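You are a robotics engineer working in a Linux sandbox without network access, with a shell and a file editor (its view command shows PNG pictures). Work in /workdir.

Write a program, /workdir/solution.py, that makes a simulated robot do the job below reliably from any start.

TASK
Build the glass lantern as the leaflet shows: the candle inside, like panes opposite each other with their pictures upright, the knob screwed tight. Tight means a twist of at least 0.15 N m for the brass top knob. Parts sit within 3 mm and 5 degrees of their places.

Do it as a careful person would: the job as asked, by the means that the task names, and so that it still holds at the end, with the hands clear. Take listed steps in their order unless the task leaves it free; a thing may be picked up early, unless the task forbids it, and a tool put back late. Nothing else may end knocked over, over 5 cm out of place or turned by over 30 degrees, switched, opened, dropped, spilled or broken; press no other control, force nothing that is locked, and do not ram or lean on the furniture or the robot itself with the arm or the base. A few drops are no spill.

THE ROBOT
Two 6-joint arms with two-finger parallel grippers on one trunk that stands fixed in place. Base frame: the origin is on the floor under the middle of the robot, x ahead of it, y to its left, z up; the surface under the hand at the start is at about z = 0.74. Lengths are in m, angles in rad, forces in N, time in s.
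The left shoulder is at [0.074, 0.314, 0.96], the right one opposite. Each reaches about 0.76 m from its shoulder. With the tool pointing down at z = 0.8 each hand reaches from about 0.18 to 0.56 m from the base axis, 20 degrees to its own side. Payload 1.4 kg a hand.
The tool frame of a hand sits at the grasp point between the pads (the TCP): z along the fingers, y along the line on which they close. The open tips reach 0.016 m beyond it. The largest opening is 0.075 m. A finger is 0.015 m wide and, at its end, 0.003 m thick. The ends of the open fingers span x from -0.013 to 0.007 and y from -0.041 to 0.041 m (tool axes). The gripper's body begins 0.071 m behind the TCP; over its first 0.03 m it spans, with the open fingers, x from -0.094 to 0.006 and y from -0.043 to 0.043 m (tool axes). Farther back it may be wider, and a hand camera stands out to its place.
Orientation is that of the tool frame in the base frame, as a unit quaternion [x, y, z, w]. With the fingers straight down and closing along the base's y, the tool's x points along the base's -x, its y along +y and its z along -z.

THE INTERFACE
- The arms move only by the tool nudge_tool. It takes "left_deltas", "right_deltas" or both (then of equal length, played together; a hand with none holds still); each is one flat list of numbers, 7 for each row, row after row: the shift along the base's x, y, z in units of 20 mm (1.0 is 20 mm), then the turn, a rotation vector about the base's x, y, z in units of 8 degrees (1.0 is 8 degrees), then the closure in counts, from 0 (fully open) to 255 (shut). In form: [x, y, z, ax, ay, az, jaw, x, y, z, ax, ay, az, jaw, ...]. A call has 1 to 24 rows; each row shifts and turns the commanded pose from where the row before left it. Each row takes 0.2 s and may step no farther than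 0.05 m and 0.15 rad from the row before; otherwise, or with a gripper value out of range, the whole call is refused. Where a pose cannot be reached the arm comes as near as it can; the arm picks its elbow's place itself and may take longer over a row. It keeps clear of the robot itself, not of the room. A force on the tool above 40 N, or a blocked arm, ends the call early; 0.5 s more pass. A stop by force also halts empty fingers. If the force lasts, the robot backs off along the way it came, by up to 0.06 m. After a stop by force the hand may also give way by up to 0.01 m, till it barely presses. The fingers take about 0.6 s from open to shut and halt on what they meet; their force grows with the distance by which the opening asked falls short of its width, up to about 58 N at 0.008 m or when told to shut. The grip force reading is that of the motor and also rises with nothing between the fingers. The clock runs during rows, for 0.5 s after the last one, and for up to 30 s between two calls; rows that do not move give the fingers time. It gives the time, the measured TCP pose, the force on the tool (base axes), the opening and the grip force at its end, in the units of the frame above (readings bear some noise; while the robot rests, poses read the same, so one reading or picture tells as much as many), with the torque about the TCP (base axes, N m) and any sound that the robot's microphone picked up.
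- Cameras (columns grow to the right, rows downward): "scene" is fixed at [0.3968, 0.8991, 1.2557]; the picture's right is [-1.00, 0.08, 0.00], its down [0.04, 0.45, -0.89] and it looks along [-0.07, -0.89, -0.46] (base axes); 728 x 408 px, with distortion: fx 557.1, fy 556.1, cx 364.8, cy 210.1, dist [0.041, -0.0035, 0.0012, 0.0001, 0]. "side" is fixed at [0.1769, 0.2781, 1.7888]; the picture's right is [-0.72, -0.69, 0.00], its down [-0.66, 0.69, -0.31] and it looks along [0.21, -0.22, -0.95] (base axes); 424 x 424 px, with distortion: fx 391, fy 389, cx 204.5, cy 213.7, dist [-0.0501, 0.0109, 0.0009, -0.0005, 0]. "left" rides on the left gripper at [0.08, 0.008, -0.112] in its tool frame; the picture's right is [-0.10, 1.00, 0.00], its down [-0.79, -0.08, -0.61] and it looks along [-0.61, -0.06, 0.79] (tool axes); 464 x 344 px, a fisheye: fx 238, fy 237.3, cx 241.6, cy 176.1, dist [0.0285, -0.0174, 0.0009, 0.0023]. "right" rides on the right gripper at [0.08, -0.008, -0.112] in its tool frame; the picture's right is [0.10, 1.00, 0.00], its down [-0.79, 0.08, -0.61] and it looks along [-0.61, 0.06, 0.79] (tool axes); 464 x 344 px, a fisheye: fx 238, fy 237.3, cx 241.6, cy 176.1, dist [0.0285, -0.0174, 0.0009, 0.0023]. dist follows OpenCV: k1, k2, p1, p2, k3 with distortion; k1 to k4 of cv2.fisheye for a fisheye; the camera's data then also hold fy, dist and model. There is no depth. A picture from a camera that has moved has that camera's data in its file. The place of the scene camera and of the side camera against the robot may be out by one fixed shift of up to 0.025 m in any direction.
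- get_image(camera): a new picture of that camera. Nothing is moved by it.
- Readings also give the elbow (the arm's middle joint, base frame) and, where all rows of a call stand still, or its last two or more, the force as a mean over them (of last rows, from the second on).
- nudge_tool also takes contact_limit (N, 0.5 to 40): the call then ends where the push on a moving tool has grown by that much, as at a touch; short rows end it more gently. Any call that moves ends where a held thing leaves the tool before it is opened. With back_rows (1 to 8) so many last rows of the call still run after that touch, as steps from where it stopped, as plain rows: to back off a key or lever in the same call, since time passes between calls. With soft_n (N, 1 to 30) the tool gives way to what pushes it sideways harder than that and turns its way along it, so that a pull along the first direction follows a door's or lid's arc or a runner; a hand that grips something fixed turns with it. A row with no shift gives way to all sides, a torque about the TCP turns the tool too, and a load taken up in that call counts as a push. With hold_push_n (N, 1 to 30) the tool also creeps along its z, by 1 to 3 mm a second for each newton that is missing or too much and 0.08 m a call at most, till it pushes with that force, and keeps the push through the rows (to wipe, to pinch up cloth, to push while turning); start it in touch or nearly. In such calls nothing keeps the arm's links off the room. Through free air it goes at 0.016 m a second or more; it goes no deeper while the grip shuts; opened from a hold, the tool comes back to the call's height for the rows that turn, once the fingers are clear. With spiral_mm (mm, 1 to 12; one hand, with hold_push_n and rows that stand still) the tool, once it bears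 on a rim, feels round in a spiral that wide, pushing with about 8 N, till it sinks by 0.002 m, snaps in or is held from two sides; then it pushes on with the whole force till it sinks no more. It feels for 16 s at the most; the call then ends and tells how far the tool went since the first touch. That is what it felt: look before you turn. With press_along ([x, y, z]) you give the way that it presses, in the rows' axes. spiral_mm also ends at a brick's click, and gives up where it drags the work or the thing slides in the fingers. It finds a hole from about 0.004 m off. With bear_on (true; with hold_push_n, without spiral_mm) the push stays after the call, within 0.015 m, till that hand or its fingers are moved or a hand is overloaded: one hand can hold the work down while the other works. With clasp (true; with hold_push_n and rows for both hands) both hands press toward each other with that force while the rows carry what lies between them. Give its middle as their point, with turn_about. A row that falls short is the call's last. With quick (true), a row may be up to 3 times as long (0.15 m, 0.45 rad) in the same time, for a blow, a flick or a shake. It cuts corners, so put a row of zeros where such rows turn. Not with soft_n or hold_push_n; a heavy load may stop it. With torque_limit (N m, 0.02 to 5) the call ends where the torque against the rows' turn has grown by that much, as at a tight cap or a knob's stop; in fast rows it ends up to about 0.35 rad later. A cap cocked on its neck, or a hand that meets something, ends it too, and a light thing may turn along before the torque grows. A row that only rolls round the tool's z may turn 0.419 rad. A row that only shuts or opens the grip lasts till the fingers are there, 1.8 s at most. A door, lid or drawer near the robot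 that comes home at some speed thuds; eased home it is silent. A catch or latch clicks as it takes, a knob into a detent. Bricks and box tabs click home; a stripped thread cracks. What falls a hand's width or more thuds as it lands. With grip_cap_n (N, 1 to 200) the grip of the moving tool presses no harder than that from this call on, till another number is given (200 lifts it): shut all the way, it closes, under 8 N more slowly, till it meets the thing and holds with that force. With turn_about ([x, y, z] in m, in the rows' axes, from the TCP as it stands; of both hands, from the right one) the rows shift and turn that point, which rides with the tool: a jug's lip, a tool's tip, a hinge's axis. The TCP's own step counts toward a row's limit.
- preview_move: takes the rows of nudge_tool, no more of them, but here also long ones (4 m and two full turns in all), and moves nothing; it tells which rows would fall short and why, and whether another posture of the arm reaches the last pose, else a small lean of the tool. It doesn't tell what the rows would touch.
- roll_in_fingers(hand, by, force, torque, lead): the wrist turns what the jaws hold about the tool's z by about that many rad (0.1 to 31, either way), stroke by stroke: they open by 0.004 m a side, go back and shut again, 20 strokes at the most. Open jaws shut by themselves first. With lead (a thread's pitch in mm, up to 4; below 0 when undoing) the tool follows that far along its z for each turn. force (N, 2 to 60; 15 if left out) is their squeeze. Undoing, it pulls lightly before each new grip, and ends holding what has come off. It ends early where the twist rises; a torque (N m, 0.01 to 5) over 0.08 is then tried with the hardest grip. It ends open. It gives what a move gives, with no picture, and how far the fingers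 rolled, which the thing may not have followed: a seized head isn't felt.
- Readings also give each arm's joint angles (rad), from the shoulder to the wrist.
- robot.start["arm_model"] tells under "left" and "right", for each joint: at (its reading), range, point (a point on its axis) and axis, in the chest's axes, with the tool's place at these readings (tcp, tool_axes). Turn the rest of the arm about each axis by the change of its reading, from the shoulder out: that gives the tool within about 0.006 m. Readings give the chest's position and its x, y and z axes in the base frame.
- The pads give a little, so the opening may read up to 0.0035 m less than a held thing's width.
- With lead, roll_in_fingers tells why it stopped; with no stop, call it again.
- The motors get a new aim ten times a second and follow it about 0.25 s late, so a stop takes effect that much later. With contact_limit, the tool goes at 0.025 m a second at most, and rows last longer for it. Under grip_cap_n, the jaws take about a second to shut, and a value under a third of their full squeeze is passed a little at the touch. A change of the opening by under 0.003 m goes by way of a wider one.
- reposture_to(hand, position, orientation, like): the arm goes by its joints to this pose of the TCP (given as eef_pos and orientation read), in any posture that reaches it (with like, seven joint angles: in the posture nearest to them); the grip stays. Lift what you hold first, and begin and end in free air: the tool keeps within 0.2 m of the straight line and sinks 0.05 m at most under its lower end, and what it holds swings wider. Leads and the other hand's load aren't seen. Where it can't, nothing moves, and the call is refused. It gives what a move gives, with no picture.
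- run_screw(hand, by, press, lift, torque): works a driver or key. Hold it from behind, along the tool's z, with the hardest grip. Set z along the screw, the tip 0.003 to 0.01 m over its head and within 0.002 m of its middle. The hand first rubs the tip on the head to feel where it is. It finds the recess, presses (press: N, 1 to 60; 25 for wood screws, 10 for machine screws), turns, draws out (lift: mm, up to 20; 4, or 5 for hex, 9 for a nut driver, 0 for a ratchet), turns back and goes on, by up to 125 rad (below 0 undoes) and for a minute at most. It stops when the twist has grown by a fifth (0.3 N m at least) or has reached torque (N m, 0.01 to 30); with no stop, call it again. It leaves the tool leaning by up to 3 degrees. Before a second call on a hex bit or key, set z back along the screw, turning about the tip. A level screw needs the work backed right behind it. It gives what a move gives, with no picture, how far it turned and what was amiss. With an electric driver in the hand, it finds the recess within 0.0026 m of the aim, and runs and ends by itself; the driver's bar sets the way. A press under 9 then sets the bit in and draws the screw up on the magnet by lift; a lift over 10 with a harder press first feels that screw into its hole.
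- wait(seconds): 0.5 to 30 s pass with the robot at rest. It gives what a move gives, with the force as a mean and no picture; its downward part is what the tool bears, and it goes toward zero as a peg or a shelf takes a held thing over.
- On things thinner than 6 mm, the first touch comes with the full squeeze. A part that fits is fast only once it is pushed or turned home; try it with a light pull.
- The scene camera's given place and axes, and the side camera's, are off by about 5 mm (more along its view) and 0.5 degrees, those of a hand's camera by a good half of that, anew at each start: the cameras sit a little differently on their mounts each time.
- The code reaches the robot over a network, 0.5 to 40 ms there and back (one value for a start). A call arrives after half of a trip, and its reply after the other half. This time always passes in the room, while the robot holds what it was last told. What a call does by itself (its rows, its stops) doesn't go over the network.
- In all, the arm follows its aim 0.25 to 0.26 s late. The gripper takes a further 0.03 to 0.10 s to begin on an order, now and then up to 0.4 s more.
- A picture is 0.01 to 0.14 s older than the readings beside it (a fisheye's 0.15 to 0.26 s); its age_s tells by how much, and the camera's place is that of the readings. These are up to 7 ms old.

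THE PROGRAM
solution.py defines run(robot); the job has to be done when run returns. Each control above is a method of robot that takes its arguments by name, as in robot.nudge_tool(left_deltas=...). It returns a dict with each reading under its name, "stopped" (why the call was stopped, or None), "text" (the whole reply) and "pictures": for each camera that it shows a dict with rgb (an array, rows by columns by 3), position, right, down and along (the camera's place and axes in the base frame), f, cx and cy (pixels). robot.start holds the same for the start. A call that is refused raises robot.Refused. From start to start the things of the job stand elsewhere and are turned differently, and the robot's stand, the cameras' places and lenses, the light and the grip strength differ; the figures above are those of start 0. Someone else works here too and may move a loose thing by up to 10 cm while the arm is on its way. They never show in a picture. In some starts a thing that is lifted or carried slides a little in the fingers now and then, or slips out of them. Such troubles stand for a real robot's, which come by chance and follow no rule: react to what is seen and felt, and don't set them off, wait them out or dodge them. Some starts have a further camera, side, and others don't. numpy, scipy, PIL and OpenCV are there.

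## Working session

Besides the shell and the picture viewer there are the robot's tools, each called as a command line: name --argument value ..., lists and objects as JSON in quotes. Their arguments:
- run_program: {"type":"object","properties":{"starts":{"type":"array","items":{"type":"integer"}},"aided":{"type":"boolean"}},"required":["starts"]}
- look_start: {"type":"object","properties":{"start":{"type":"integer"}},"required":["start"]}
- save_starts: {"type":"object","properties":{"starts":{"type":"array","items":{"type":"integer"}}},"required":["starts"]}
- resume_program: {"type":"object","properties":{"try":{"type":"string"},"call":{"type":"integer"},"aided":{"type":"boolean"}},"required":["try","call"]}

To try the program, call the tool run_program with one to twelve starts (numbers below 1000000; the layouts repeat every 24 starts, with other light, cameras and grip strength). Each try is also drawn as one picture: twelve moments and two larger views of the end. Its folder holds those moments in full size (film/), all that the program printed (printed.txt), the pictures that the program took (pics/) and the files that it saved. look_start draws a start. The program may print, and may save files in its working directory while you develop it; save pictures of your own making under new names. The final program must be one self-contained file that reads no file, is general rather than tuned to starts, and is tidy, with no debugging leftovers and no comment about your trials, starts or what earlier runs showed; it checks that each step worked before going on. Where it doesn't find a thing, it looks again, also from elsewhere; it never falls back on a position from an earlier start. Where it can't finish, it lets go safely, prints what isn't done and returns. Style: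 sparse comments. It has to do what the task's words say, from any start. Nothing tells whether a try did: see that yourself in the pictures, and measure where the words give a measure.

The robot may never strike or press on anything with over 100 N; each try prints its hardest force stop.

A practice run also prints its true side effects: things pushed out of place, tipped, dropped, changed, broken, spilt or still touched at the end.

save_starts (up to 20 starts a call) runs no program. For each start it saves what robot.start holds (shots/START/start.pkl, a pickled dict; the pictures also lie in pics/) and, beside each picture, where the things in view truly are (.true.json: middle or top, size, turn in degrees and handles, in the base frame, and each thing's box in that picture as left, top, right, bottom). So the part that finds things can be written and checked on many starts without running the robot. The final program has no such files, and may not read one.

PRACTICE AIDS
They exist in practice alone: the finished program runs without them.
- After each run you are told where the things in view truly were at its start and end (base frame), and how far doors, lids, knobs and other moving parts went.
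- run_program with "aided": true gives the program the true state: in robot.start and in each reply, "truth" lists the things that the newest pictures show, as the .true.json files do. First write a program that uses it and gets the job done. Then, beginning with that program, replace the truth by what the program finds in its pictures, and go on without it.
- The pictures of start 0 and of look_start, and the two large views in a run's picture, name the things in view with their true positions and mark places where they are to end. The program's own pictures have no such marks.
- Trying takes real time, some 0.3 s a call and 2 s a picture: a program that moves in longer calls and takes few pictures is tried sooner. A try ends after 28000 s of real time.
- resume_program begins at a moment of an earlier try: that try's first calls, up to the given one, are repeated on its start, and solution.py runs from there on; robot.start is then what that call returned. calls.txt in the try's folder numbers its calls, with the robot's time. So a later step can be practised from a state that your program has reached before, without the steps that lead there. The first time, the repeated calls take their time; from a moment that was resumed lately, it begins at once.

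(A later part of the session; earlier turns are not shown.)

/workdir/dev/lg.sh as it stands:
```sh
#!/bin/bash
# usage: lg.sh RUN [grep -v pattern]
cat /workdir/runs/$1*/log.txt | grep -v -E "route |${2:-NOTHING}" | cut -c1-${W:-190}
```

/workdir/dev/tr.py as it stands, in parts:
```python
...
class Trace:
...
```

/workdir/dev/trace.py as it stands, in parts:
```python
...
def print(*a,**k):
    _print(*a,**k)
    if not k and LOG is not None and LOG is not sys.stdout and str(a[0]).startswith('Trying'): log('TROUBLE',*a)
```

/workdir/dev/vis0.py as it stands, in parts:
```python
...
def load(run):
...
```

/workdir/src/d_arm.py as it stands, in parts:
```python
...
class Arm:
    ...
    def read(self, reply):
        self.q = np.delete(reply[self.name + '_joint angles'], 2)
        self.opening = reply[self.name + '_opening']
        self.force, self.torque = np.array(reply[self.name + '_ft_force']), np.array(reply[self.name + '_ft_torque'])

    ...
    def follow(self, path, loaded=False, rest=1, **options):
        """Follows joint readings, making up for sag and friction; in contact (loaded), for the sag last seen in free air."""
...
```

```bash
cd /workdir && cat > /tmp/m.py <<'EOF'
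import sys
sys.argv=['x'];exec(open('/workdir/dev/tr.py').read())
np.set_printoptions(precision=3,suppress=True,linewidth=220)
def show(run,side,lo,hi):
    t=Trace(run);F={f[0]:f for f in pickle.load(open(t.dir+'/follow.pkl','rb'))}
    for n,name,k,r in t.moves:
        if lo<=n<=hi:
            q=np.delete(r[side+'_joint angles'],2)
            print(n,q,'goal-q',(F[n][6]-q)*1e3//1 if n in F else '','aim-q',(F[n][7]-q)*1e3//1 if n in F else '',len(k.get(side+'_deltas',[]))//7,r[side+'_ft_force'],[l for l in r['text'].split('\n') if not l.startswith(('left_','right_','chest','clock',side+' joints'))])
    return t
show('046_start142','right',194,206)
t=show('046_start136','left',358,366)
print([np.array(m[2]['left_deltas']).reshape(-1,7).round(2) for m in t.moves if m[0]==362][0][:8], t.V[361]['tool'])
t=Trace('046_start130')
for c in sorted(t.V):
    if 603<c<680: print(c,[(T[:3,3]*1e3).round(1) for n,k,T in t.V[c]['things'] if n=='knob'],t.V[c]['side'],t.V[c]['held'])
EOF
OMP_NUM_THREADS=1 python /tmp/m.py | cut -c1-250; W=150 dev/lg.sh 046_start130 | awk '/^638/{f=1} f' | head -14;  OMP_NUM_THREADS=1 python dev/tr.py 046_start136 a 2 1.5 0 361 377
```

```text
194 [0.763 1.061 0.874 1.169 1.513 1.237] goal-q [ 1. -4. 12. -6.  0.  3.] aim-q [  0.  -4.  17. -13.  -4.   2.] 8 [-0.4, -0.5, -1.2] []
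196 [0.764 1.072 0.894 1.136 1.513 1.239] goal-q [1. 2. 1. 0. 0. 1.] aim-q [ 0.  2.  5. -7. -4. -1.] 7 [0.2, -0.1, -0.4] []
197 [0.766 1.072 0.897 1.134 1.513 1.239] goal-q [-1.  2. -2.  2.  0.  1.] aim-q [-1.  4.  3. -5. -2.  1.] 2 [1.1, 0.4, 0.2] []
198 [0.764 1.073 0.901 1.134 1.515 1.244] goal-q [ 1.  1. -6.  2. -2. -4.] aim-q [ 0.  5. -3. -3. -3. -1.] 2 [-5.3, -4.1, -0.6] []
199 [0.764 1.075 0.887 1.141 1.515 1.236] goal-q [ 1. -1.  8. -5. -2.  4.] aim-q [ 1.  4.  5. -7. -5.  2.] 2 [-2.8, -2.3, 0.0] []
200 [0.768 1.077 0.899 1.134 1.513 1.244] goal-q [-3. -3. -4.  2.  0. -4.] aim-q [-1.  2.  1. -5. -5.  0.] 2 [-5.2, -5.0, -0.5] []
201 [0.764 1.079 0.888 1.136 1.513 1.243] goal-q [ 1. -5.  7.  0.  0. -3.] aim-q [-1. -6.  8. -5. -4. -4.] 2 [-1.8, -1.1, 0.6] []
202 [0.764 1.077 0.897 1.131 1.513 1.236] goal-q [ 1. -3. -2.  5.  0.  4.] aim-q [  1. -13.   5.   0.  -2.   0.] 2 [0.7, 1.2, -1.5] []
203 [0.764 1.072 0.899 1.133 1.513 1.241] goal-q [ 1.  2. -4.  3.  0. -1.] aim-q [  2. -10.   1.   3.  -1.   1.] 2 [1.0, 0.5, -0.3] []
205 [0.766 1.073 0.895 1.133 1.513 1.241] goal-q [-1.  3. 10. -9.  1.  0.] aim-q [  1.  -5.  16. -10.   0.   3.] 2 [0.0, -0.7, 0.1] []
359 [-0.721 -0.052  1.881  1.398  1.602  0.126] goal-q [ -59.  -25.   18.  -55.  -61. -146.] aim-q [ -61.  -36.   28.  -64.  -63. -152.] 0 [0.6, -0.9, -0.3] ["right joints allow a turn about the tool's z of: [2.269, -2.094]"]
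360 [-0.03  -0.199  2.417  0.997  1.058 -1.457] goal-q [  2.  -4.  11. -11.   2.   7.] aim-q [ 3. -2. -2. -2. -1.  2.] 21 [0.4, -0.2, 1.4] []
362 [ 0.073 -0.4    2.431  1.22   1.101 -1.395] goal-q [0. 0. 0. 0. 0. 0.] aim-q [0. 0. 0. 0. 0. 0.] 24 [0.6, -0.5, 0.4] ['stops so far: 1', "stopped in row 6 (left hand): the arm was blocked (arm near the robot's body); the commanded pose is now the
363 [ 0.41  -0.112  1.641  1.307  1.738  0.85 ] goal-q  aim-q  24 [-1.1, 0.8, -1.2] ['stops so far: 1']
364 [ 0.368 -0.19   2.136  1.066  1.801  0.796] goal-q [ 7. -3.  5. -2. -3.  6.] aim-q [ 4. -3.  3. -1.  1.  3.] 9 [1.1, -0.6, 0.8] ['stops so far: 1']
366 [ 0.258 -0.286  2.215  1.002  1.592  0.086] goal-q [-4.  0.  2. -6. -4. -9.] aim-q [-2. -1.  3. -6. -6. -7.] 10 [0.5, -0.3, -0.1] ['stops so far: 1']
[[-0.66 -0.1   0.43  0.11  0.15 -0.08  0.  ]
 [-0.67 -0.12  0.38  0.09  0.11 -0.09  0.  ]
 [-0.68 -0.08  0.36  0.09  0.11 -0.09  0.  ]
 [-0.7  -0.05  0.33  0.09  0.11 -0.09  0.  ]
 [-0.71 -0.01  0.31  0.1   0.1  -0.09  0.  ]
 [ 0.    0.    0.    0.    0.    0.    0.  ]
 [ 0.4   0.34  0.51  0.17 -0.1   0.84  0.  ]
 [ 0.31  0.34  0.5   0.15 -0.08  0.83  0.  ]] [[-0.067  0.997  0.04   0.241]
 [ 0.862  0.079 -0.501  0.262]
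 [-0.502  0.001 -0.865  0.883]
 [ 0.     0.     0.     1.   ]]
607 [array([ 605.8, -283.9,  740.1])] -1 None
610 [array([ 612.4, -289. ,  740.1])] -1 None
612 [array([ 602.6, -284.7,  740.1])] -1 None
615 [array([ 609.1, -288.3,  740.1])] -1 None
619 [array([ 611.9, -288.6,  740.1])] -1 None
622 [array([ 603.5, -284.5,  740.1])] -1 None
624 [array([ 610. , -288.1,  740.1])] -1 None
627 [array([ 610.7, -288.8,  740.1])] -1 None
629 [array([ 604. , -286.7,  740.1])] -1 None
632 [array([ 602.9, -286.1,  739.9])] -1 None
634 [array([ 609.8, -287.8,  739.9])] -1 None
638 [array([ 610.7, -288.1,  739.8])] -1 None
640 [array([ 602.9, -286.8,  739.8])] -1 None
648 [array([ 601.2, -286.3,  762.4])] -1 knob
652 [array([279.2,  -9.7, 765.5])] -1 knob
659 [array([279.2, -10. , 740. ])] -1 None
661 [array([279.2, -10. , 740. ])] -1 None
666 [array([280.1, -11.7, 739.9])] 1 None
668 [array([279. , -10.3, 739.9])] 1 None
676 [array([278.5, -11.1, 763.9])] 1 knob
679 [array([354.8, 114.4, 961.7])] 1 knob
638   resight knob True m0.84 f0.91 n52  0.1s
640   resight knob True m0.80 f0.94 n52  0.1s
648   held knob m64 n36 g[-3.5 -0.1 24.0][-0.0 -19.4 0.0] op26.3 
652   held knob m66 n36 g[-3.5 -0.1 24.0][-0.0 -19.4 0.0] op26.3 
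661   resight knob True m0.66 f0.91 n80  0.4s
661   set down at [279.2 -10.0 740.0]
661  pick knob left cost 0.66 pitch -0 lean 0
666   resight knob True m0.88 f0.89 n43  0.1s
668   resight knob True m0.90 f0.88 n45  0.1s
676   held knob m86 n28 g[-2.3 -0.1 27.9][0.1 2.6 -0.0] op26.5 
676  insert knob
679   work 97 58 - - - - 56 off[2.7 1.3 21.7][-0.1 -0.3 -0.5]  m78 n28 g[-2.3 -0.1 27.9][0.1 2.6 -0.0]
687   work 98 61 - - - - 62 off[-0.1 0.6 9.1][0.2 -0.1 -0.0]  m69 n28 g[-2.3 -0.1 27.9][0.1 2.6 -0.0]
688     slide [-0.1 0.1 3.1][0.5 0.5 0.2] aim z -5.0 F [ 1.2 -2.5  6.6]
```

View /workdir/v/a.png

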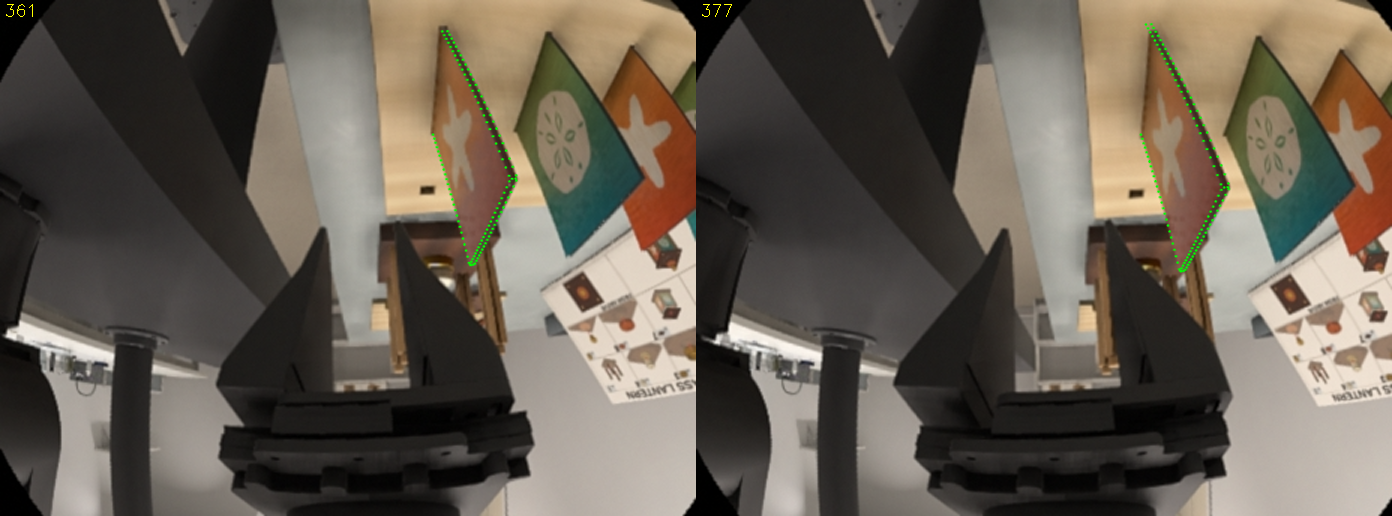

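```bash
cd /workdir && W=170 dev/lg.sh 046_start136 | awk '/STEP 6 done/{f=1} /STEP 7 done/{exit} f' | head -60; for d in runs/04[56]*; do echo -n "$(basename $d | cut -c10-):"; awk '/ insert /{n=$3;c=0} /slide/&&/aim z/{z=$(NF-5)} /inserted/{printf " %s",substr(n,1,2) c} / work .*off/{c++}' $d/log.txt; echo; done
```

```text
253 STEP 6 done; resume at call 251 clock 437 cpu 3
253  pick post left cost 0.91 pitch -20 lean 0
256   resight post True m0.90 f0.91 n116  0.1s
258   resight post True m0.78 f0.86 n116  0.1s
265  insert post
272   work 90 - 84 87 | 86 83 73 81 off[-0.8 -0.5 46.1][0.1 0.6 0.5]  m78 n229 g[-7.7 -0.2 103.6][-0.2 -20.0 0.0]
279   work 91 80 84 84 | 80 78 73 82 off[1.1 -0.8 15.3][-0.4 0.1 -0.2]  m81 n211 g[-7.7 -0.2 103.6][-0.1 -20.0 0.1]
284   work 91 82 84 86 | 81 83 72 82 off[-0.6 -0.2 16.5][-0.1 0.0 -0.0]  m80 n218 g[-7.7 -0.2 103.6][-0.1 -20.0 0.1]
285     slide [0.4 2.1 10.9][0.6 -0.2 0.1] aim z 4.0 F [ 1.2 -0.6  2.5]
287   work 90 83 83 87 | 71 59 75 75 off[5.4 2.3 11.6][0.7 -0.3 0.2]  m71 n220 g[-12.7 0.1 103.6][-0.1 -20.0 0.2]
288     slide [4.3 1.2 20.7][0.4 0.0 0.2] aim z 19.0 F [0.1 0.3 0.1]
290   work 89 78 82 86 | 75 67 75 75 off[3.9 1.5 13.8][0.8 0.2 0.4]  m70 n226 g[-13.3 0.4 110.4][-0.4 -20.4 0.0]
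297   work 90 85 84 88 | 71 70 75 76 off[1.1 -1.4 16.9][-0.0 -0.1 -0.1]  m71 n239 g[-13.2 0.2 110.5][-0.2 -20.3 0.2]
302   work 88 77 84 85 | 72 73 75 75 off[-1.2 0.8 14.9][-0.1 0.1 -0.0]  m70 n239 g[-13.1 0.2 110.5][-0.1 -20.3 0.2]
306   work 86 83 84 86 | 75 70 77 76 off[-0.9 0.5 14.2][0.2 0.0 0.1]  m70 n239 g[-13.2 0.2 110.5][-0.2 -20.3 0.2]
307     slide [-0.4 -0.5 4.9][-0.1 0.3 0.1] aim z 4.0 F [ 1.8 -2.1  1.9]
309   work 88 80 81 86 | 70 67 75 75 off[-1.1 -0.3 5.2][-0.1 0.3 0.2]  m72 n216 g[-13.2 0.2 110.5][-0.2 -20.3 0.2]
310     slide [-1.4 -0.7 5.4][0.1 0.0 0.3] aim z -5.0 F [0.7 0.5 4.2]
312   work 87 87 80 85 | 70 67 75 75 off[-1.0 -0.2 5.4][0.2 -0.0 0.3]  m69 n216 g[-13.2 0.2 110.5][-0.2 -20.3 0.2]
313     slide [-1.8 -1.1 14.1][-0.4 0.6 0.3] aim z 19.0 F [-0.4  1.  -1.1]
315   work 89 78 82 85 | 71 69 75 76 off[-1.6 -2.1 14.3][-0.4 0.7 0.3]  m67 n241 g[-13.3 0.2 110.4][-0.2 -20.3 0.1]
319   work 90 89 84 86 | 74 68 75 75 off[0.2 -0.7 16.9][0.2 0.0 -0.4]  m71 n243 g[-13.5 0.3 110.6][-0.2 -20.5 0.2]
322   work 91 80 84 86 | 73 70 74 77 off[-1.4 -0.7 16.3][-0.2 -0.2 -0.2]  m71 n243 g[-13.4 0.3 110.6][-0.2 -20.5 0.3]
323     slide [-1.1 -0.1 5.5][0.1 0.1 0.1] aim z 4.0 F [-0.7  0.3  0.2]
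325   work 89 83 81 86 | 73 68 73 77 off[-2.3 1.9 6.3][0.1 -0.0 0.4]  m71 n226 g[-13.4 0.3 110.6][-0.2 -20.5 0.3]
326     slide [-1.0 2.1 4.7][0.6 -0.3 0.4] aim z -5.0 F [0.3 0.7 2.6]
328   work 91 78 82 88 | 76 70 74 75 off[-1.3 2.8 5.2][0.7 -0.3 0.5]  m71 n222 g[-13.4 0.3 110.6][-0.2 -20.5 0.3]
329     slide [-2.7 1.1 17.2][0.2 0.2 0.5] aim z 19.0 F [ 3.9 -4.2  0.1]
331   work 88 82 84 87 | 72 70 76 76 off[-2.0 -0.5 15.9][-0.0 -0.1 0.4]  m70 n239 g[-13.0 0.1 110.4][-0.1 -20.1 0.2]
335   work 89 71 82 85 | 76 69 76 76 off[1.6 1.0 17.5][0.1 0.1 0.1]  m69 n239 g[-13.3 0.3 110.6][-0.2 -20.4 0.1]
340   work 91 83 83 88 | 71 68 75 77 off[1.5 -0.5 16.5][0.1 -0.1 -0.2]  m72 n241 g[-13.3 0.2 110.5][-0.2 -20.5 0.2]
341     slide [1.9 -1.1 5.6][-0.2 0.1 0.0] aim z 4.0 F [-3.9  4.2 -0.4]
343   work 86 79 81 85 | 72 70 75 76 off[1.8 -0.6 5.1][-0.2 0.1 0.1]  m73 n216 g[-13.3 0.2 110.5][-0.2 -20.5 0.2]
344     slide [1.7 -0.8 4.9][-0.1 -0.0 0.2] aim z -5.0 F [-0.1  0.5  3.5]
346   work 83 81 82 85 | 70 69 75 76 off[2.0 -0.5 5.0][-0.1 -0.1 0.2]  m74 n216 g[-13.3 0.2 110.5][-0.2 -20.5 0.2]
346  inserted [2.0 -0.5 5.0][-0.1 -0.1 0.2] F [-0.1  0.5  3.5]
350   work 86 81 84 85 | 61 68 75 81 
350   misfit post m0.75 n271 [3.5 -0.9 1.3][-0.1 -0.1 -1.0] true 
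358   work 82 64 75 88 | 68 81 - 31 
358   misfit post m0.64 n339 [-0.5 0.6 -0.1][0.3 0.2 0.5] true 
121: cu6 ca5 po6 po9 po4 po4 pa8 pa8 pa8 pa9 ro6 co7 kn2
122: cu4 ca6 po4 po4 po4 po4 pa8 pa7 pa7 pa7 ro8 co6 kn2
124: cu5 ca5 po5 po4 po5 po4 pa7 pa7 pa8 pa7 ro5 co5 kn4
125: cu4 ca5 po5 po7 po4 po4 pa7 pa8 pa8 pa7 ro6 co6 kn11
126: cu4 ca6 po6 po4 po5 po5 pa9 pa7 pa9 pa9
127: cu4 ca5 po4 po5 po4 po4 pa7 pa8 pa18 pa7 ro5 co5 kn2
128: cu4 ca5 po4 po4 po5 po6 pa8 pa7 pa10 pa7 ro6 co7 kn2
129: cu4 ca6 po4 po4 po4 po4 pa7 pa10 pa9 pa9 ro5 co13 kn2
131: cu4 ca6 po6 po4 po4 po4 pa7 pa9 pa7 pa8 ro6 co5 kn2
135: cu5 ca5 po4 po4 po5 po5 pa7 pa7 pa8 pa8 ro12 co7 kn3
139: cu4 ca5 po8 po5 po5 po7 pa8 pa8 pa8 pa8 ro6 co7 kn2
140: cu4 ca5 po4 po4 po4 po4 pa8 pa7 pa8 pa7 ro6 co7 kn2
120: cu4 ca5 po4 po6 po5 po5 pa8 pa7 pa8 pa8 ro6 co6 kn2
123: cu4 ca8 po4 po4 po4 po5 pa7 pa9 pa7 pa14 ro5 co5 kn3
130: cu4 ca5 po4 po4 po5 po7 pa8 pa12 pa7 pa8 ro6 co5 kn9
132: cu6 ca7 po4 po4 po5 po4 pa7 pa8 pa8 pa7 ro5 co6 kn3
133: cu4 ca7 po4 po5 po5 po4 pa7 pa11 pa7 pa8 ro9 co5 kn2
134: cu4 ca5 po4 po4 po4 po6 pa8 pa8 pa9 pa8 ro15 co6 kn3
136: cu5 ca5 po4 po5 po4 po20 pa8 pa7 pa8 pa8 ro5 co5 kn2
137: cu4 ca6 po5 po4 po4 po5 pa8 pa8 pa7 pa18 ro5 co5 kn3
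138: cu4 ca6 po4 po4 po4 po7 pa7 pa12 pa8 pa7 ro6 co6 kn2
141: cu5 ca5 po4 po5 po4 po4 pa8 pa7 pa8 pa7 ro6 co6 kn3
142: cu4 ca5 po5 po5 po6 po5 pa9 pa10 pa8 pa7 ro6 co6 kn14
143: cu12 ca5 po4 po4 po6 po4 pa7 pa7 pa7 pa8 ro6 co5 kn2
```

```bash
cd /workdir; wc -l src/*.py; cat dev/mk.sh; cat src/g_bench.py
```

```text
   199 src/a_geom.py
   180 src/b_shape.py
   215 src/c_view.py
   165 src/d_arm.py
    63 src/e_calib.py
   172 src/f_find.py
   281 src/g_bench.py
   219 src/h_hands.py
   282 src/i_fit.py
   230 src/j_job.py
  2006 total
#!/bin/bash
# usage: mk.sh until [extra files]
cd /workdir; U=${1:-99}; shift
(cat src/*.py dev/trace.py; echo "UNTIL=$U"; [ $# -gt 0 ] && cat "$@") > solution.py; python -m py_compile solution.py


# ---------------------------------------------------------------- the bench

# Hand poses: the arm's inward swing, radius, height, and the hand's inward turn, outward tilt and roll (degrees).
SURVEY = [(-25, 0.28, 0.97, 0, -10, 0), (-15, 0.44, 0.96, 0, 20, 0), (0, 0.36, 0.96, 50, 0, 0), (15, 0.44, 0.96, 0, 20, 0),
          (20, 0.26, 0.97, 0, -10, 0), (42, 0.46, 0.96, 0, 25, 0), (45, 0.4, 0.96, -60, 10, -20), (50, 0.36, 0.96, 40, -10, 20)]
PARKED = (-45, 0.2, 0.98, 0, 0, 0)
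RACK_ROW = (-0.096, -0.032, 0.032, 0.096)


def spot(arm, swing, radius, height, turn, tilt, roll):
    a = -arm.side * rad(swing)
    R = rz(a - arm.side * rad(turn)) @ ry(-rad(tilt)) @ rx(arm.side * rad(roll)) @ DOWN
    return pose(R, [0.06 + radius * np.cos(a), 0.3 * arm.side + radius * np.sin(a), height])


def fixture(name, *bodies):
    shape = Shape(None, 1)
    shape.solids = [Solid(points) for points in bodies]
    return Thing(name, shape, np.eye(4))


class Hand:
    """Points that stand for a hand and what it holds, each with the room that it needs."""

    def __init__(self, jaw, shape=None, grip=None):
        fine = [FINGER_RIND[s] + s * jaw / 2 * Y for s in (-1, 1)] + ([apply(grip, shape.rind)] if shape else [])
        self.points = np.vstack(fine + [HAND_RIND])
        self.room = np.r_[np.zeros(sum(map(len, fine))), np.full(len(HAND_RIND), 0.005), 0.04, np.full(4, 0.05)]


class Bench:
    """Both arms, what they know of the things on the table, and their ways among them."""

    def __init__(self, robot):
        self.robot, self.random = robot, np.random.default_rng(0)
        self.left, self.right = self.arms = Arm(robot, 'left'), Arm(robot, 'right')
        self.left.other, self.right.other = self.right, self.left
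        self.calibration, self.surveyed, self.placed = None, False, False
        self.things, self.boards = [], []
        self.fixtures = [fixture('trunk', corners((-0.3, -0.425, 0.79), (0.155, 0.425, 0.85)), corners((-0.2, -0.1, 0.8), (0.1, 0.1, 1.5)))]

    # ---- moving

    def limbs(self, arm, q):
        """Points in the wrist's motor, the wrist and the forearm."""
        joints, axes, _ = chain(arm.side, q + arm.errors[:6])
        wrist = [joints[4] + 0.06 * arm.side * axes[4], joints[4]]
        return apply(arm.frame, np.array(wrist + [joints[2] + t * (joints[3] - joints[2]) for t in (0.5, 0.75, 1)]))

    def clearance(self, arm, q, hand, skip=None, alone=True):
        """The least gap, up to 3 cm, between the arm at these joint readings and anything else; alone, the other arm is parked."""
        points = np.vstack([apply(arm.tool(q), hand.points), self.limbs(arm, q)])
        joints, _, tool = chain(arm.side, q)
        own = norm(np.linspace(joints[1], joints[2], 12) - apply(tool, CAMERA.centre), axis=1).min() - 0.066
        least = min(0.03, own, (points[:, 2] - hand.room).min() - TABLE)
        low, high = points[:-3].min(0) - 0.045, points[:-3].max(0) + 0.045
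        for thing in self.things + self.boards + self.fixtures:
            box = apply(thing.pose, thing.shape.hull)
            if thing not in (skip, arm.held) and (box.min(0) < high).all() and (box.max(0) > low).all():
                least = min(least, (thing.distance(points) - hand.room).min())
        other = arm.other
        if not alone and norm(other.tool()[:3, 3] - (low + high) / 2) < 0.5:
            bulk = np.vstack([self.limbs(other, other.q), apply(other.tool(), np.array([[-0.05, 0, -0.11], [0.06, 0, -0.12], [0, 0, -0.03]]))])
            least = min(least, (norm(points[:, None] - bulk, axis=2).min(1) - hand.room).min() - 0.07)
        return least

    @staticmethod
    def steps(arm, a, b, stride):
        A, M, B = (chain(arm.side, q)[2] for q in (a, (a + b) / 2, b))
        length = norm((A - M)[:3, 3]) + norm((B - M)[:3, 3])
        count = int(max(length / stride, norm(b - a) / (3 * stride))) + 1
        return [a + (b - a) * (k + 1) / count for k in range(count)]

    def route(self, arm, goal):
        """Joint readings to pass through so that nothing is touched."""
        hand = Hand(max(arm.opening, arm.jaw), arm.held and arm.held.shape, arm.grip)
        ends = [(q, self.clearance(arm, q, hand, alone=False) - 0.002) for q in (arm.q, goal)]

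        def clear(q):
            return self.clearance(arm, q, hand, alone=False) > min([0.02] + [gap + 0.04 * max(0, norm(q - end) - 0.04) for end, gap in ends])

        def free(a, b):
            steps = self.steps(arm, a, b, 0.012)
            return all(clear(steps[k]) for k in self.random.permutation(len(steps)))

        if free(arm.q, goal):
            return [goal]
        trees = [[arm.q]], [[goal]]
        for k in range(600):
            own, other = trees[k % 2], trees[1 - k % 2]
            centre = arm.q + (goal - arm.q) * self.random.uniform() if k % 3 else own[0][0]
            q = np.clip(centre + self.random.normal(0, 0.12 + k / 1200, 6) - [0, 0.08, 0.08, -0.1, 0, 0], LOWEST + [0.05, 0.05, 0.25, 0.05, 0.05, 0.05], HIGHEST - 0.05)
            nearest = min(own, key=lambda way: norm(way[-1] - q))
            if clear(q) and free(nearest[-1], q):
                own.append(nearest + [q])
                for way in sorted(other, key=lambda way: norm(way[-1] - q))[:2]:
                    if free(q, way[-1]):
                        way = (own[-1] + way[::-1])[::-1 if k % 2 else 1]
                        for i in range(len(way) - 2, 0, -1):
                            way = way[:i] + way[i + 1:] if free(way[i - 1], way[i + 1]) else way
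                        return way[1:]
        raise Trouble('no free way for the %s arm' % arm.name)

    def travel(self, arm, T, alone=True):
        goal = arm.solve(T)
        if leeway(goal) < -0.03:
            raise Trouble('out of reach for the %s arm' % arm.name)
        if alone and not arm.other.parked:
            self.park(arm.other)
        arm.parked, way = False, [arm.q] + self.route(arm, goal)
        path = []
        for a, b in zip(way, way[1:]):
            path += self.steps(arm, a, b, 0.02 if arm.held else 0.035) + [b]
        if not arm.follow(path):
            raise Trouble('the %s arm was stopped on its way' % arm.name)
        if norm(arm.q - goal) > 0.025:  # it may still be on its way
            arm.send([arm.aim] * 4)

    def park(self, arm):
        self.travel(arm, spot(arm, *PARKED), alone=False)
        arm.parked = True

    # ---- looking

    def others(self, thing):
        return [other for other in self.things + self.boards[:1] if other is not thing and norm(other.middle - thing.middle) < 0.3]

    def slabs(self):
        """The flat things on which a part may lie."""
        return self.boards + [thing for thing in (self.plinth, self.roof) if thing.seat is None]

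    def viewpoints(self, arm, things, distances, rises, worth=lambda way: 1):
        """Hand poses from which the things show well, the best first; worth rates the direction towards the camera."""
        centre, found = np.mean([thing.middle for thing in things], 0), []
        homeward = np.arctan2(0.3 * arm.side - centre[1], 0.06 - centre[0])
        marks = [(apply(thing.pose, thing.shape.rind[::len(thing.shape.rind) // 25]), self.others(thing)) for thing in things]
        for swing, rise, distance in itertools.product(rad(np.arange(-90, 91, 18)), rad(rises), distances):
            way = rz(homeward + swing) @ ry(-rise) @ X
            eye, shown = centre + distance * way, None
            for roll in rad([0, -45, 45, -90, 90]):
                R = rot(roll * way) @ rz(homeward + swing + np.pi) @ ry(rise - rad(73)) @ DOWN
                T = pose(R, eye - R @ arm.mount[:3, 3])
                q = arm.solve(T)
                if leeway(q) > 0.05:
                    shown = shown or [~hidden(points, eye, others) for points, others in marks]
                    view = arm.foresee(q)
                    seen = [(view.sees(points) & free).mean() for (points, _), free in zip(marks, shown)]
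                    found.append(((min(seen) + np.mean(seen)) * worth(way) / np.sqrt(distance) - abs(roll) / 30, T))
        hand = Hand(FULL_OPENING, arm.held and arm.held.shape, arm.grip)
        return (T for _, T in sorted(found, key=lambda item: -item[0]) if self.clearance(arm, arm.solve(T), hand) > 0.02)

    def look_at(self, arm, things, distance, count):
        """Pictures of the things from different sides."""
        views, tried, arm.jaw = [], [], arm.jaw if arm.held else FULL_OPENING
        worth = (lambda way: abs(way @ things[0].pose[:3, 1])) if things[0].name == 'pane' else (lambda way: 1 + way[2] / 2)
        for T in self.viewpoints(arm, things, (distance, 1.2 * distance), (40, 55, 70), worth):
            if all(norm((T @ arm.mount)[:3, 3] - eye) > 0.3 * distance for eye in tried):
                tried.append((T @ arm.mount)[:3, 3])
                with contextlib.suppress(Trouble):
                    self.travel(arm, T)
                    views.append(arm.look())
                if len(views) == count or len(tried) > count + 3:
                    break
        return views

    def nearest_arm(self, thing):
        return min((arm for arm in self.arms if not arm.held), key=lambda arm: norm(arm.middle - thing.middle))

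    def resight(self, thing, views, half=0.008):
        """Refits a loose thing near its known place; tells whether it is there."""
        shape, others = thing.shape, self.others(thing)
        starts = [levelled(thing.pose) if lean(thing.pose) < 0.08 and shape not in PANES else thing.pose]
        starts += resting(shape, thing.middle, self.slabs(), thing.fallen) if shape.folds > 4 and len(views) > 1 else []
        fit = search(views, shape, starts, half, None, others) if views else None
        if not fit or fit.match * fit.fill < 0.25:
            return False
        found = wick_up(views, fit.pose) if shape is CANDLE and (thing.fallen or lean(fit.pose) > 1) and len(views) > 1 else fit.pose
        thing.pose, thing.lost = aligned(found, thing.pose, shape.folds), False
        return True

    def inspect(self, thing):
        return self.resight(thing, self.look_at(self.nearest_arm(thing), [thing], 0.13 + 0.5 * norm(np.ptp(thing.shape.hull, axis=0)), 2))

    def sweep(self, arm):
        """Pictures of the arm's side of the table, from new places each time."""
        jitter, views, arm.jaw, arm.swept = arm.swept, [], FULL_OPENING, True
        for place in SURVEY:
            T = spot(arm, *place + jitter * self.random.uniform(-1, 1, 6) * [8, 0.02, 0, 10, 0, 0])
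            if self.clearance(arm, arm.solve(T), Hand(FULL_OPENING)) > 0.02 and leeway(arm.solve(T)) > -0.03:
                with contextlib.suppress(Trouble):
                    self.travel(arm, T)
                    views.append(arm.look())
        return views

    def locate(self, thing, views):
        """Searches the views for a thing that may lie anywhere; tells whether something like it shows."""
        others = [other for other in self.things if other is not thing and not other.lost]
        fit = find_part(views, thing, others, self.slabs(), self.depth)
        if fit and fit.score > 0.15:
            thing.pose = fit.pose
        return bool(fit and fit.score > 0.15)

    def refit_boards(self, views, least):
        """Follows the boards, and with the rack what stands in it; tells whether both show."""
        fits = []
        for board in self.boards:
            stock = [thing for thing in self.posts + self.panes if lean(thing.pose) < 0.2 and board.distance(thing.pose[:3, 3]) < 0.002]
            fits.append(find_board(views, board, stock, least))
            moved = fits[-1].pose @ inv(board.pose) if fits[-1] else np.eye(4)
            for thing in stock + [board]:
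                thing.pose = moved @ thing.pose
        return len(fits) == 2 and all(fits)

    def find(self, thing):
        """Looks for a lost thing: near its last place first, then all over the table."""
        nearest = self.nearest_arm(thing)
        for arm in [None] + [arm for arm in (nearest, nearest.other) if not arm.held] * 2:
            views = self.sweep(arm) if arm else self.look_at(nearest, [thing], 0.27, 3)
            if arm or thing.name in ('post', 'pane'):
                self.refit_boards(views, 0.4)
            was = thing.pose
            if self.resight(thing, showing(views, thing.shape, thing.pose, 3, self.others(thing), 0.3)) and self.inspect(thing):
                return
            if self.locate(thing, views) and self.inspect(thing):
                return
            thing.pose = was
        thing.lose('cannot be found')

    def calibrate(self, views):
        """Finds the plinth and the roof, and from their sightings the errors of both arms."""
        self.calibration, self.plinth, self.roof, sightings = Calibration(self.arms), Thing('plinth', PLINTH), Thing('roof', ROOF), []
        for arm in self.arms:
            own = [view for view in views if view.arm is arm]
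            arm.find_fingers(own)
            arm.tint = table_tint(own)
            for place in blobs(own, 'dark', TABLE + 0.024, 0.14, 3):
                for view in showing(own, PLINTH, shift(*place[:2], TABLE), 5, least=0.7):
                    fits = [(sight_slab(view, thing.shape, place, 0.04), thing) for thing in (self.plinth, self.roof)]
                    fit, thing = max(fits, key=lambda item: item[0].match)
                    if fit.match > 0.65 and fit.count > 200:
                        sightings.append((view, thing, fit))
        for view, thing, fit in sorted(sightings, key=lambda item: (item[1] is self.roof, -item[2].match)):
            near = [other for other in (self.plinth, self.roof) if other.pose is not None and norm((fit.pose - other.pose)[:3, 3]) < 0.1]
            if near == [thing] and fit.match > 0.78 or not near and thing.pose is None:
                self.calibration.add(view, thing, fit)
        for view in views:
            view.place()
        if self.plinth.pose is None or self.roof.pose is None:
            raise Trouble('the plinth or the roof does not show')

    def survey(self):
        """Looks over the table with both hands and finds all parts."""
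        views = self.sweep(self.left) + self.sweep(self.right)
        self.calibrate(views)
        right, rack = (shift(*place[:2], TABLE) for place in sorted(blobs(views, 'board', TABLE + 0.015, 0.25, 2), key=lambda place: place[1]))
        self.boards = [Thing('rack', RACK, rack), Thing('board', BOARD, right)]
        self.posts = [Thing('post', POST, rack @ shift(x, -0.08, 0.018)) for x in RACK_ROW]
        self.panes = [Thing('pane', PANES[0], rack @ pose(ry(0.05) @ rz(np.pi / 2), [x, 0.04, 0.006])) for x in RACK_ROW]
        self.things = [self.plinth, self.roof] + self.posts + self.panes
        if not self.refit_boards(views, 0.15):
            raise Trouble('the boards do not show')
        x, y = self.boards[0].pose[:2, 3] - [0, 0.3]
        self.depth = x - 0.21, x + 0.24
        wedge = [(x + dx, y + dy, z) for dx, z in ((0.19, TABLE), (0.39, TABLE), (0.39, 1.01)) for dy in (-0.25, 0.25)]
        self.fixtures[1:] = [fixture('leaflet', wedge)]
        small = [Thing(*kind, shift(x, y, TABLE)) for kind in (('cup', CUP), ('candle', CANDLE), ('cowl', COWL), ('knob', KNOB))]
        self.cup, self.candle, self.cowl, self.knob = small
        for thing in small:
            thing.lost = not self.locate(thing, views)
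            self.things.append(thing)
        oranges = []
        for pane in self.panes:
            near = showing(views, pane.shape, pane.pose, 3, self.others(pane), 0.2) or self.look_at(self.left, [pane], 0.25, 1)
            oranges.append(np.subtract(*[filling(near, shape, pane.pose, others=self.others(pane))[0] for shape in PANES]))
        for k in np.argsort(oranges)[:2]:
            self.panes[k].shape = PANES[1]
        for thing in sorted(small, key=lambda thing: thing.middle[1]):
            thing.lost = thing.lost or not self.inspect(thing)
        self.surveyed = True
```

```bash
cd /workdir; cat src/h_hands.py
```

```text
# ---------------------------------------------------------------- handling

# Width in the jaws, height of the pads, lowest level for the fingers, the way along which they come and go,
# squeeze, and how far above its seat the part first meets the lantern.
Hold = collections.namedtuple('Hold', 'width height lowest approach force entry')
HOLDS = {
    'plinth': Hold(0.044, 0.02, 0.016, 0.028, 45, 0),
    'cup': Hold(0.052, 0.019, 0.0138, 0.028, 45, 0.012),
    'candle': Hold(0.0404, 0.03, 0.0235, 0.028, 40, 0.0205),
    'post': Hold(0.018, 0.1, 0, 0.042, 45, 0.011),
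    'pane': Hold(0.003, 0.093, 0, 0.042, 50, 0.131),
    'roof': Hold(0.04, 0.022, 0.0145, 0.028, 45, 0.011),
    'cowl': Hold(0.056, 0.006, 0.0015, 0.024, 45, 0.026),
    'knob': Hold(0.028, 0.0195, 0.006, 0.024, 40, 0.004),
}
PITCHES = (0, -10, 10, -20, 20, -30, 30, -40, 40, -50, 50)
ACROSS = (90, -90, 70, -70, 110, -110, 60, -60, 125, -125, 135, -135, 140, 155, 180)  # for parts that have toppled
WATCHED = ('post', 'pane', 'roof')  # the holding hand's camera shows too little of how these go in
HOVER, LIFT = 0.014, 0.025
FIRM, IN_JAWS = (0.002, 4e-4, 1.5e-4, 0.004, 0.002, 0.004), (0.003, 4e-4, 0.002, 0.005, 0.04, 0.005)
Plan = collections.namedtuple('Plan', 'cost arm grasp lean start end')


def up(height):
    return shift(0, 0, height)


def lifted(T, height):
    """The shift that lifts a thing out of its place: along its axis if it stands, else straight up."""
    return shift(*height * (T[:3, 2] if lean(T) < 0.2 else Z))


def back(T, distance):
    return T @ shift(0, 0, -distance)


def grasps(thing, pitch):
    """Tool poses in the thing's frame, with the jaws closing along its y; a lying part may be taken with the very tips."""
    hold, R, found = HOLDS[thing.name], ry(rad(pitch)) @ DOWN, []
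    height = min(hold.height, thing.shape.bounds[1][2] - 0.012) if lean(thing.pose) > 2.5 else hold.height
    for pad in (0.008, 0.012) if lean(thing.pose) > 1 else (0.008,):
        p = height * Z - R @ [-0.002, 0, pad]
        fingers = apply(pose(R, p), FINGER_RIND[1])
        lift = max(0, hold.lowest - fingers[abs(fingers[:, 0]) < thing.shape.bounds[1][0] + 0.008, 2].min()) * (pitch in PITCHES)
        if thing.name == 'pane':  # the fingers have to fit between the posts
            found += [pose(R, p - (0.022 + 0.00085 * pitch) * X)] * (-40 <= pitch <= 0)
        elif lift < 0.01:
            found += [pose(R, p + [0, y, lift]) for y in ((-0.048, 0.048) if thing.shape is PLINTH else (0,))]
    return found


def squared(grip, grasp):
    """The grip without what the jaws rule out: the part can only slide and pitch between them."""
    return inv(grasp) @ twist(untwist(grasp @ grip) * [1, 0, 1, 0, 1, 0])


def rolled(T):
    """A round part's pose, turned about its axis so that its y is level."""
    return T @ pose(rz(np.arctan2(T[2, 1], T[2, 0])))


def jaws_for(thing, gap):
    return min(FULL_OPENING, HOLDS[thing.name].width + gap)


def stance(thing, angle):
    """The thing's pose once the jaws have shut, and the opening to start from; a pane can be tipped towards the robot in its slot."""
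    level = rz(heading(thing.pose))
    T = pose(level @ rx(rad(angle) * np.sign(level[0, 1])), thing.pose[:3, 3]) if thing.name == 'pane' else thing.pose
    return T, jaws_for(thing, 0.016 + 0.24 * norm((T - thing.pose)[:3, 2]))


class Hands(Bench):
    """Picking parts up and putting them down, by sight."""

    def holder(self, thing):
        return next((arm for arm in self.arms if arm.held is thing), None)

    def rise(self, thing):
        """How far the thing has to be lifted to come free."""
        aboard = thing is not self.plinth and abs(apply(inv(self.plinth.pose), thing.middle)[:2]).max() < 0.07
        return max(LIFT, aboard * (HOLDS[thing.name].entry + HOVER))

    def best_turn(self, arm, thing, T, jaw, grasp, rise):
        """The turn of the thing's pose T that suits the grasp best, and its cost."""
        options, hand, approach = [], Hand(jaw), HOLDS[thing.name].approach
        for S in turns(thing.shape.folds):
            tool = T @ S @ grasp
            q = arm.solve(tool)
            slack = leeway(q)
            if slack > 0.02:
                slack = min(slack, leeway(arm.solve(lifted(T, rise) @ tool)), leeway(arm.solve(back(tool, approach))))
            if slack > 0.02:
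                options.append((0.02 / slack + 0.05 * abs(q[5]) + 2 * abs(tool[2, 1]), T @ S, tool))
        best = np.inf, None
        for cost, U, tool in sorted(options, key=lambda item: item[0]):
            if cost + 0.2 < best[0] and self.clearance(arm, arm.solve(tool), hand, thing) > 0:
                gap = min(self.clearance(arm, arm.solve(P), hand, thing) for P in (up(0.01) @ tool, back(tool, approach)))
                if gap > 0.002 and cost + 0.002 / min(gap, 0.01) < best[0]:
                    best = cost + 0.002 / min(gap, 0.01), U
        return best

    def plan(self, thing, goal, rise, pitches=PITCHES, arms=None):
        """The best way for one arm to take the thing from where it is to the goal, or None."""
        best, hull = Plan(np.inf, *[None] * 5), apply(thing.pose, thing.shape.hull)
        sunk = -min(0, hull[:, 2].min() - TABLE, self.boards[1].distance(hull).min())
        angles = (0, 3, 5, 7) if thing.name == 'pane' else (0,)
        ends = [np.eye(4)] + [end_for_end(POST)] * (thing.shape is POST and lean(thing.pose) > 1)
        for angle, pitch, arm, flip in itertools.product(angles, pitches, arms or self.arms, ends):
            cost, (T, jaw) = abs(pitch) / 60 + angle / 30, stance(thing, angle)
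            T = rolled(T) if thing.shape.folds > 4 and lean(T) > 0.1 else T @ flip
            for grasp in grasps(thing, pitch) if cost + 0.5 < best.cost else ():
                first, start = self.best_turn(arm, thing, up(sunk) @ T, jaw, grasp, self.rise(thing))
                if cost + first < best.cost:
                    last, end = self.best_turn(arm, thing, goal, jaws_for(thing, 0.016), grasp, rise)
                    best = min(best, Plan(cost + first + last, arm, grasp, angle, start, end), key=lambda plan: plan.cost)
        return best if best.arm else None

    @staticmethod
    def close_in(arm, tool, distance):
        """Brings the open fingers along their own direction to this pose."""
        arm.settle(back(tool, distance), 0.0015)
        arm.engaged = True
        arm.settle(back(tool, 0.012), 0.0015)
        arm.slide(tool, 0.004)
        arm.settle(tool)

    def pick(self, thing, plan):
        """Takes the thing as planned, unless it turns out to lie otherwise."""
        arm, hold = plan.arm, HOLDS[thing.name]
        flip = end_for_end(thing.shape) if thing.pose[:3, 2] @ plan.start[:3, 2] < 0 else np.eye(4)
        planned = thing.pose = aligned(thing.pose @ flip, plan.start, thing.shape.folds)
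        tool, arm.jaw = plan.start @ plan.grasp, stance(thing, plan.lean)[1]
        stations = [back(plan.grasp, d) for d in (0.07, 0.055) if leeway(arm.solve(back(tool, d))) > 0.01][:1]
        stations.append(back(plan.grasp, min(0.03, hold.approach)))
        if thing.name == 'pane':  # edge on, it would hardly show
            stations = [shift(0, -0.055 * np.sign(planned[0, 1]), 0) @ back(plan.grasp, hold.approach)]
        for station in stations:
            self.travel(arm, stance(thing, plan.lean)[0] @ station)
            if not self.resight(thing, [arm.look()]):
                thing.lose('is not where it was')
            off = untwist(inv(planned) @ thing.pose)
            if norm(off[:3]) > 0.008 or norm(off[3:]) > 0.15:
                return
        start, arm.jaw = stance(thing, plan.lean)
        tool, lift = start @ plan.grasp, lifted(start, self.rise(thing))
        arm.line(tool, lift @ tool, 0.01)
        if thing.name == 'pane':
            self.travel(arm, back(tool, hold.approach))
        self.close_in(arm, tool, hold.approach if thing.name == 'pane' else 0.024)
        arm.set_jaw(0, grip_cap_n=hold.force)
        arm.set_jaw(0)
        if not -0.0045 < arm.opening - hold.width < 0.003 or arm.opening < 4e-4:
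            self.let_go(arm, jaws_for(thing, 0.03))
            thing.lose('was missed')
        arm.held, arm.grip, arm.width = thing, squared(inv(arm.tool()) @ start, plan.grasp), arm.opening
        arm.plan = plan._replace(start=arm.tool() @ arm.grip)
        if not arm.slide(lift @ arm.tool(), 0.005):
            raise Trouble('the %s could not be lifted' % thing.name)
        if thing.name not in WATCHED and self.sight_held(arm, [arm.look()], True).match < 0.35:  # it did not rest as it seemed to
            self.set_down(arm, arm.plan.start)

    def sight_held(self, arm, views, fresh=False):
        """Refits the held part; only a clearly better match, with enough of the part in sight, counts as a slip."""
        thing, tool = arm.held, arm.tool()
        last, start, others = tool @ arm.grip, tool @ squared(arm.grip, arm.plan.grasp), self.others(thing)
        fit = Fit(views, thing.shape, start, IN_JAWS if fresh and len(views) > 1 else FIRM, 4, others, last)
        usual, count = (0, 0) if fresh else (arm.sighted.match, arm.sighted.count)
        if not fresh:
            kept = Fit(views, thing.shape, last, FIXED, 1, others)
            fit = fit if fit.match > max(kept.match + 0.06, 0.75 * usual) and fit.count > 0.55 * count else kept
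        if fresh or fit.match < 0.85 * usual:
            slips = [(0, 0, 0), (0.004, 0, 0), (-0.004, 0, 0), (0, 0.005, 0), (0, -0.004, 0), (0, 0, 0.07), (0, 0, -0.07)]
            slips += [(x, z, a) for x in (-0.006, 0.006) for z in (0, 0.01) for a in (-0.15, 0, 0.15)] * int(fit.match < 0.4)
            seeds = [tool @ twist([x, 0, z, 0, a, 0]) @ arm.grip for x, z, a in slips]
            best = max((Fit(views, thing.shape, start, IN_JAWS, 8, others, seed) for seed in seeds), key=lambda fit: fit.match)
            doubt = 0.07 + 0.6 / np.sqrt(best.count + 1) + 0.4 * min(0.2, norm(untwist(inv(start) @ best.pose)[3:]))
            if best.match > max(fit.match + doubt, 0.75 * usual) and best.count > max(0.7 * fit.count, 0.55 * count):
                fit = best
        if fresh and thing.name in ('post', 'pane'):  # their long edges tell nothing of a slide along them
            best = max((Fit(views, thing.shape, fit.pose @ up(-z), IN_JAWS, 4, others) for z in (0.007, 0.014, 0.021, 0.028)), key=lambda fit: fit.match)
            fit = best if best.match > fit.match + 0.05 and best.count > 0.7 * fit.count and len(views) > 1 else fit
        arm.grip, arm.sighted, thing.pose = inv(tool) @ fit.pose, fit if fresh else arm.sighted, fit.pose
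        return fit

    @staticmethod
    def let_go(arm, opening):
        arm.held = None
        arm.set_jaw(opening)
        ways = [back(arm.tool(), distance) for distance in (0.045, 0.037, 0.03, 0.022, 0.01)]
        arm.slide(next((T for T in ways if leeway(arm.solve(T)) > 0.01), ways[-1]), 0.008)
        arm.engaged = False

    def disengage(self):
        """Takes each hand that holds nothing off whatever its fingers are around."""
        for arm in self.arms:
            if arm.engaged and not arm.held:
                self.let_go(arm, min(FULL_OPENING, arm.opening + 0.014))

    def set_down(self, arm, goal):
        """Puts the held part down on a level surface, or into the rack, where it feels for its slot."""
        thing, racked = arm.held, self.boards[0].distance(goal[:3, 3])[0] < 0.003
        self.travel(arm, up(LIFT) @ goal @ inv(arm.grip))
        if not racked:
            self.sight_held(arm, [arm.look()], thing.name in WATCHED)
        for aside in sorted(grid(0.004 * racked, 0.002), key=norm):
            tool, hover = shift(*aside) @ goal @ inv(arm.grip), up(LIFT if racked else 0.008)
            arm.slide(hover @ tool, 0.01, aside.any())
            arm.settle(hover @ tool)
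            arm.slide(up(-0.003) @ tool, 0.003, contact_limit=16)
            if (arm.tool() - tool)[2, 3] < 0.008:
                break
        self.let_go(arm, jaws_for(thing, 0.012))
        rolls = thing.shape.folds > 4
        thing.pose = settled(thing.shape, goal) if rolls and lean(goal) > 0.1 else goal
        if not (self.inspect(thing) if rolls else self.resight(thing, [arm.look()])):
            thing.lose('is not where it was put')
```

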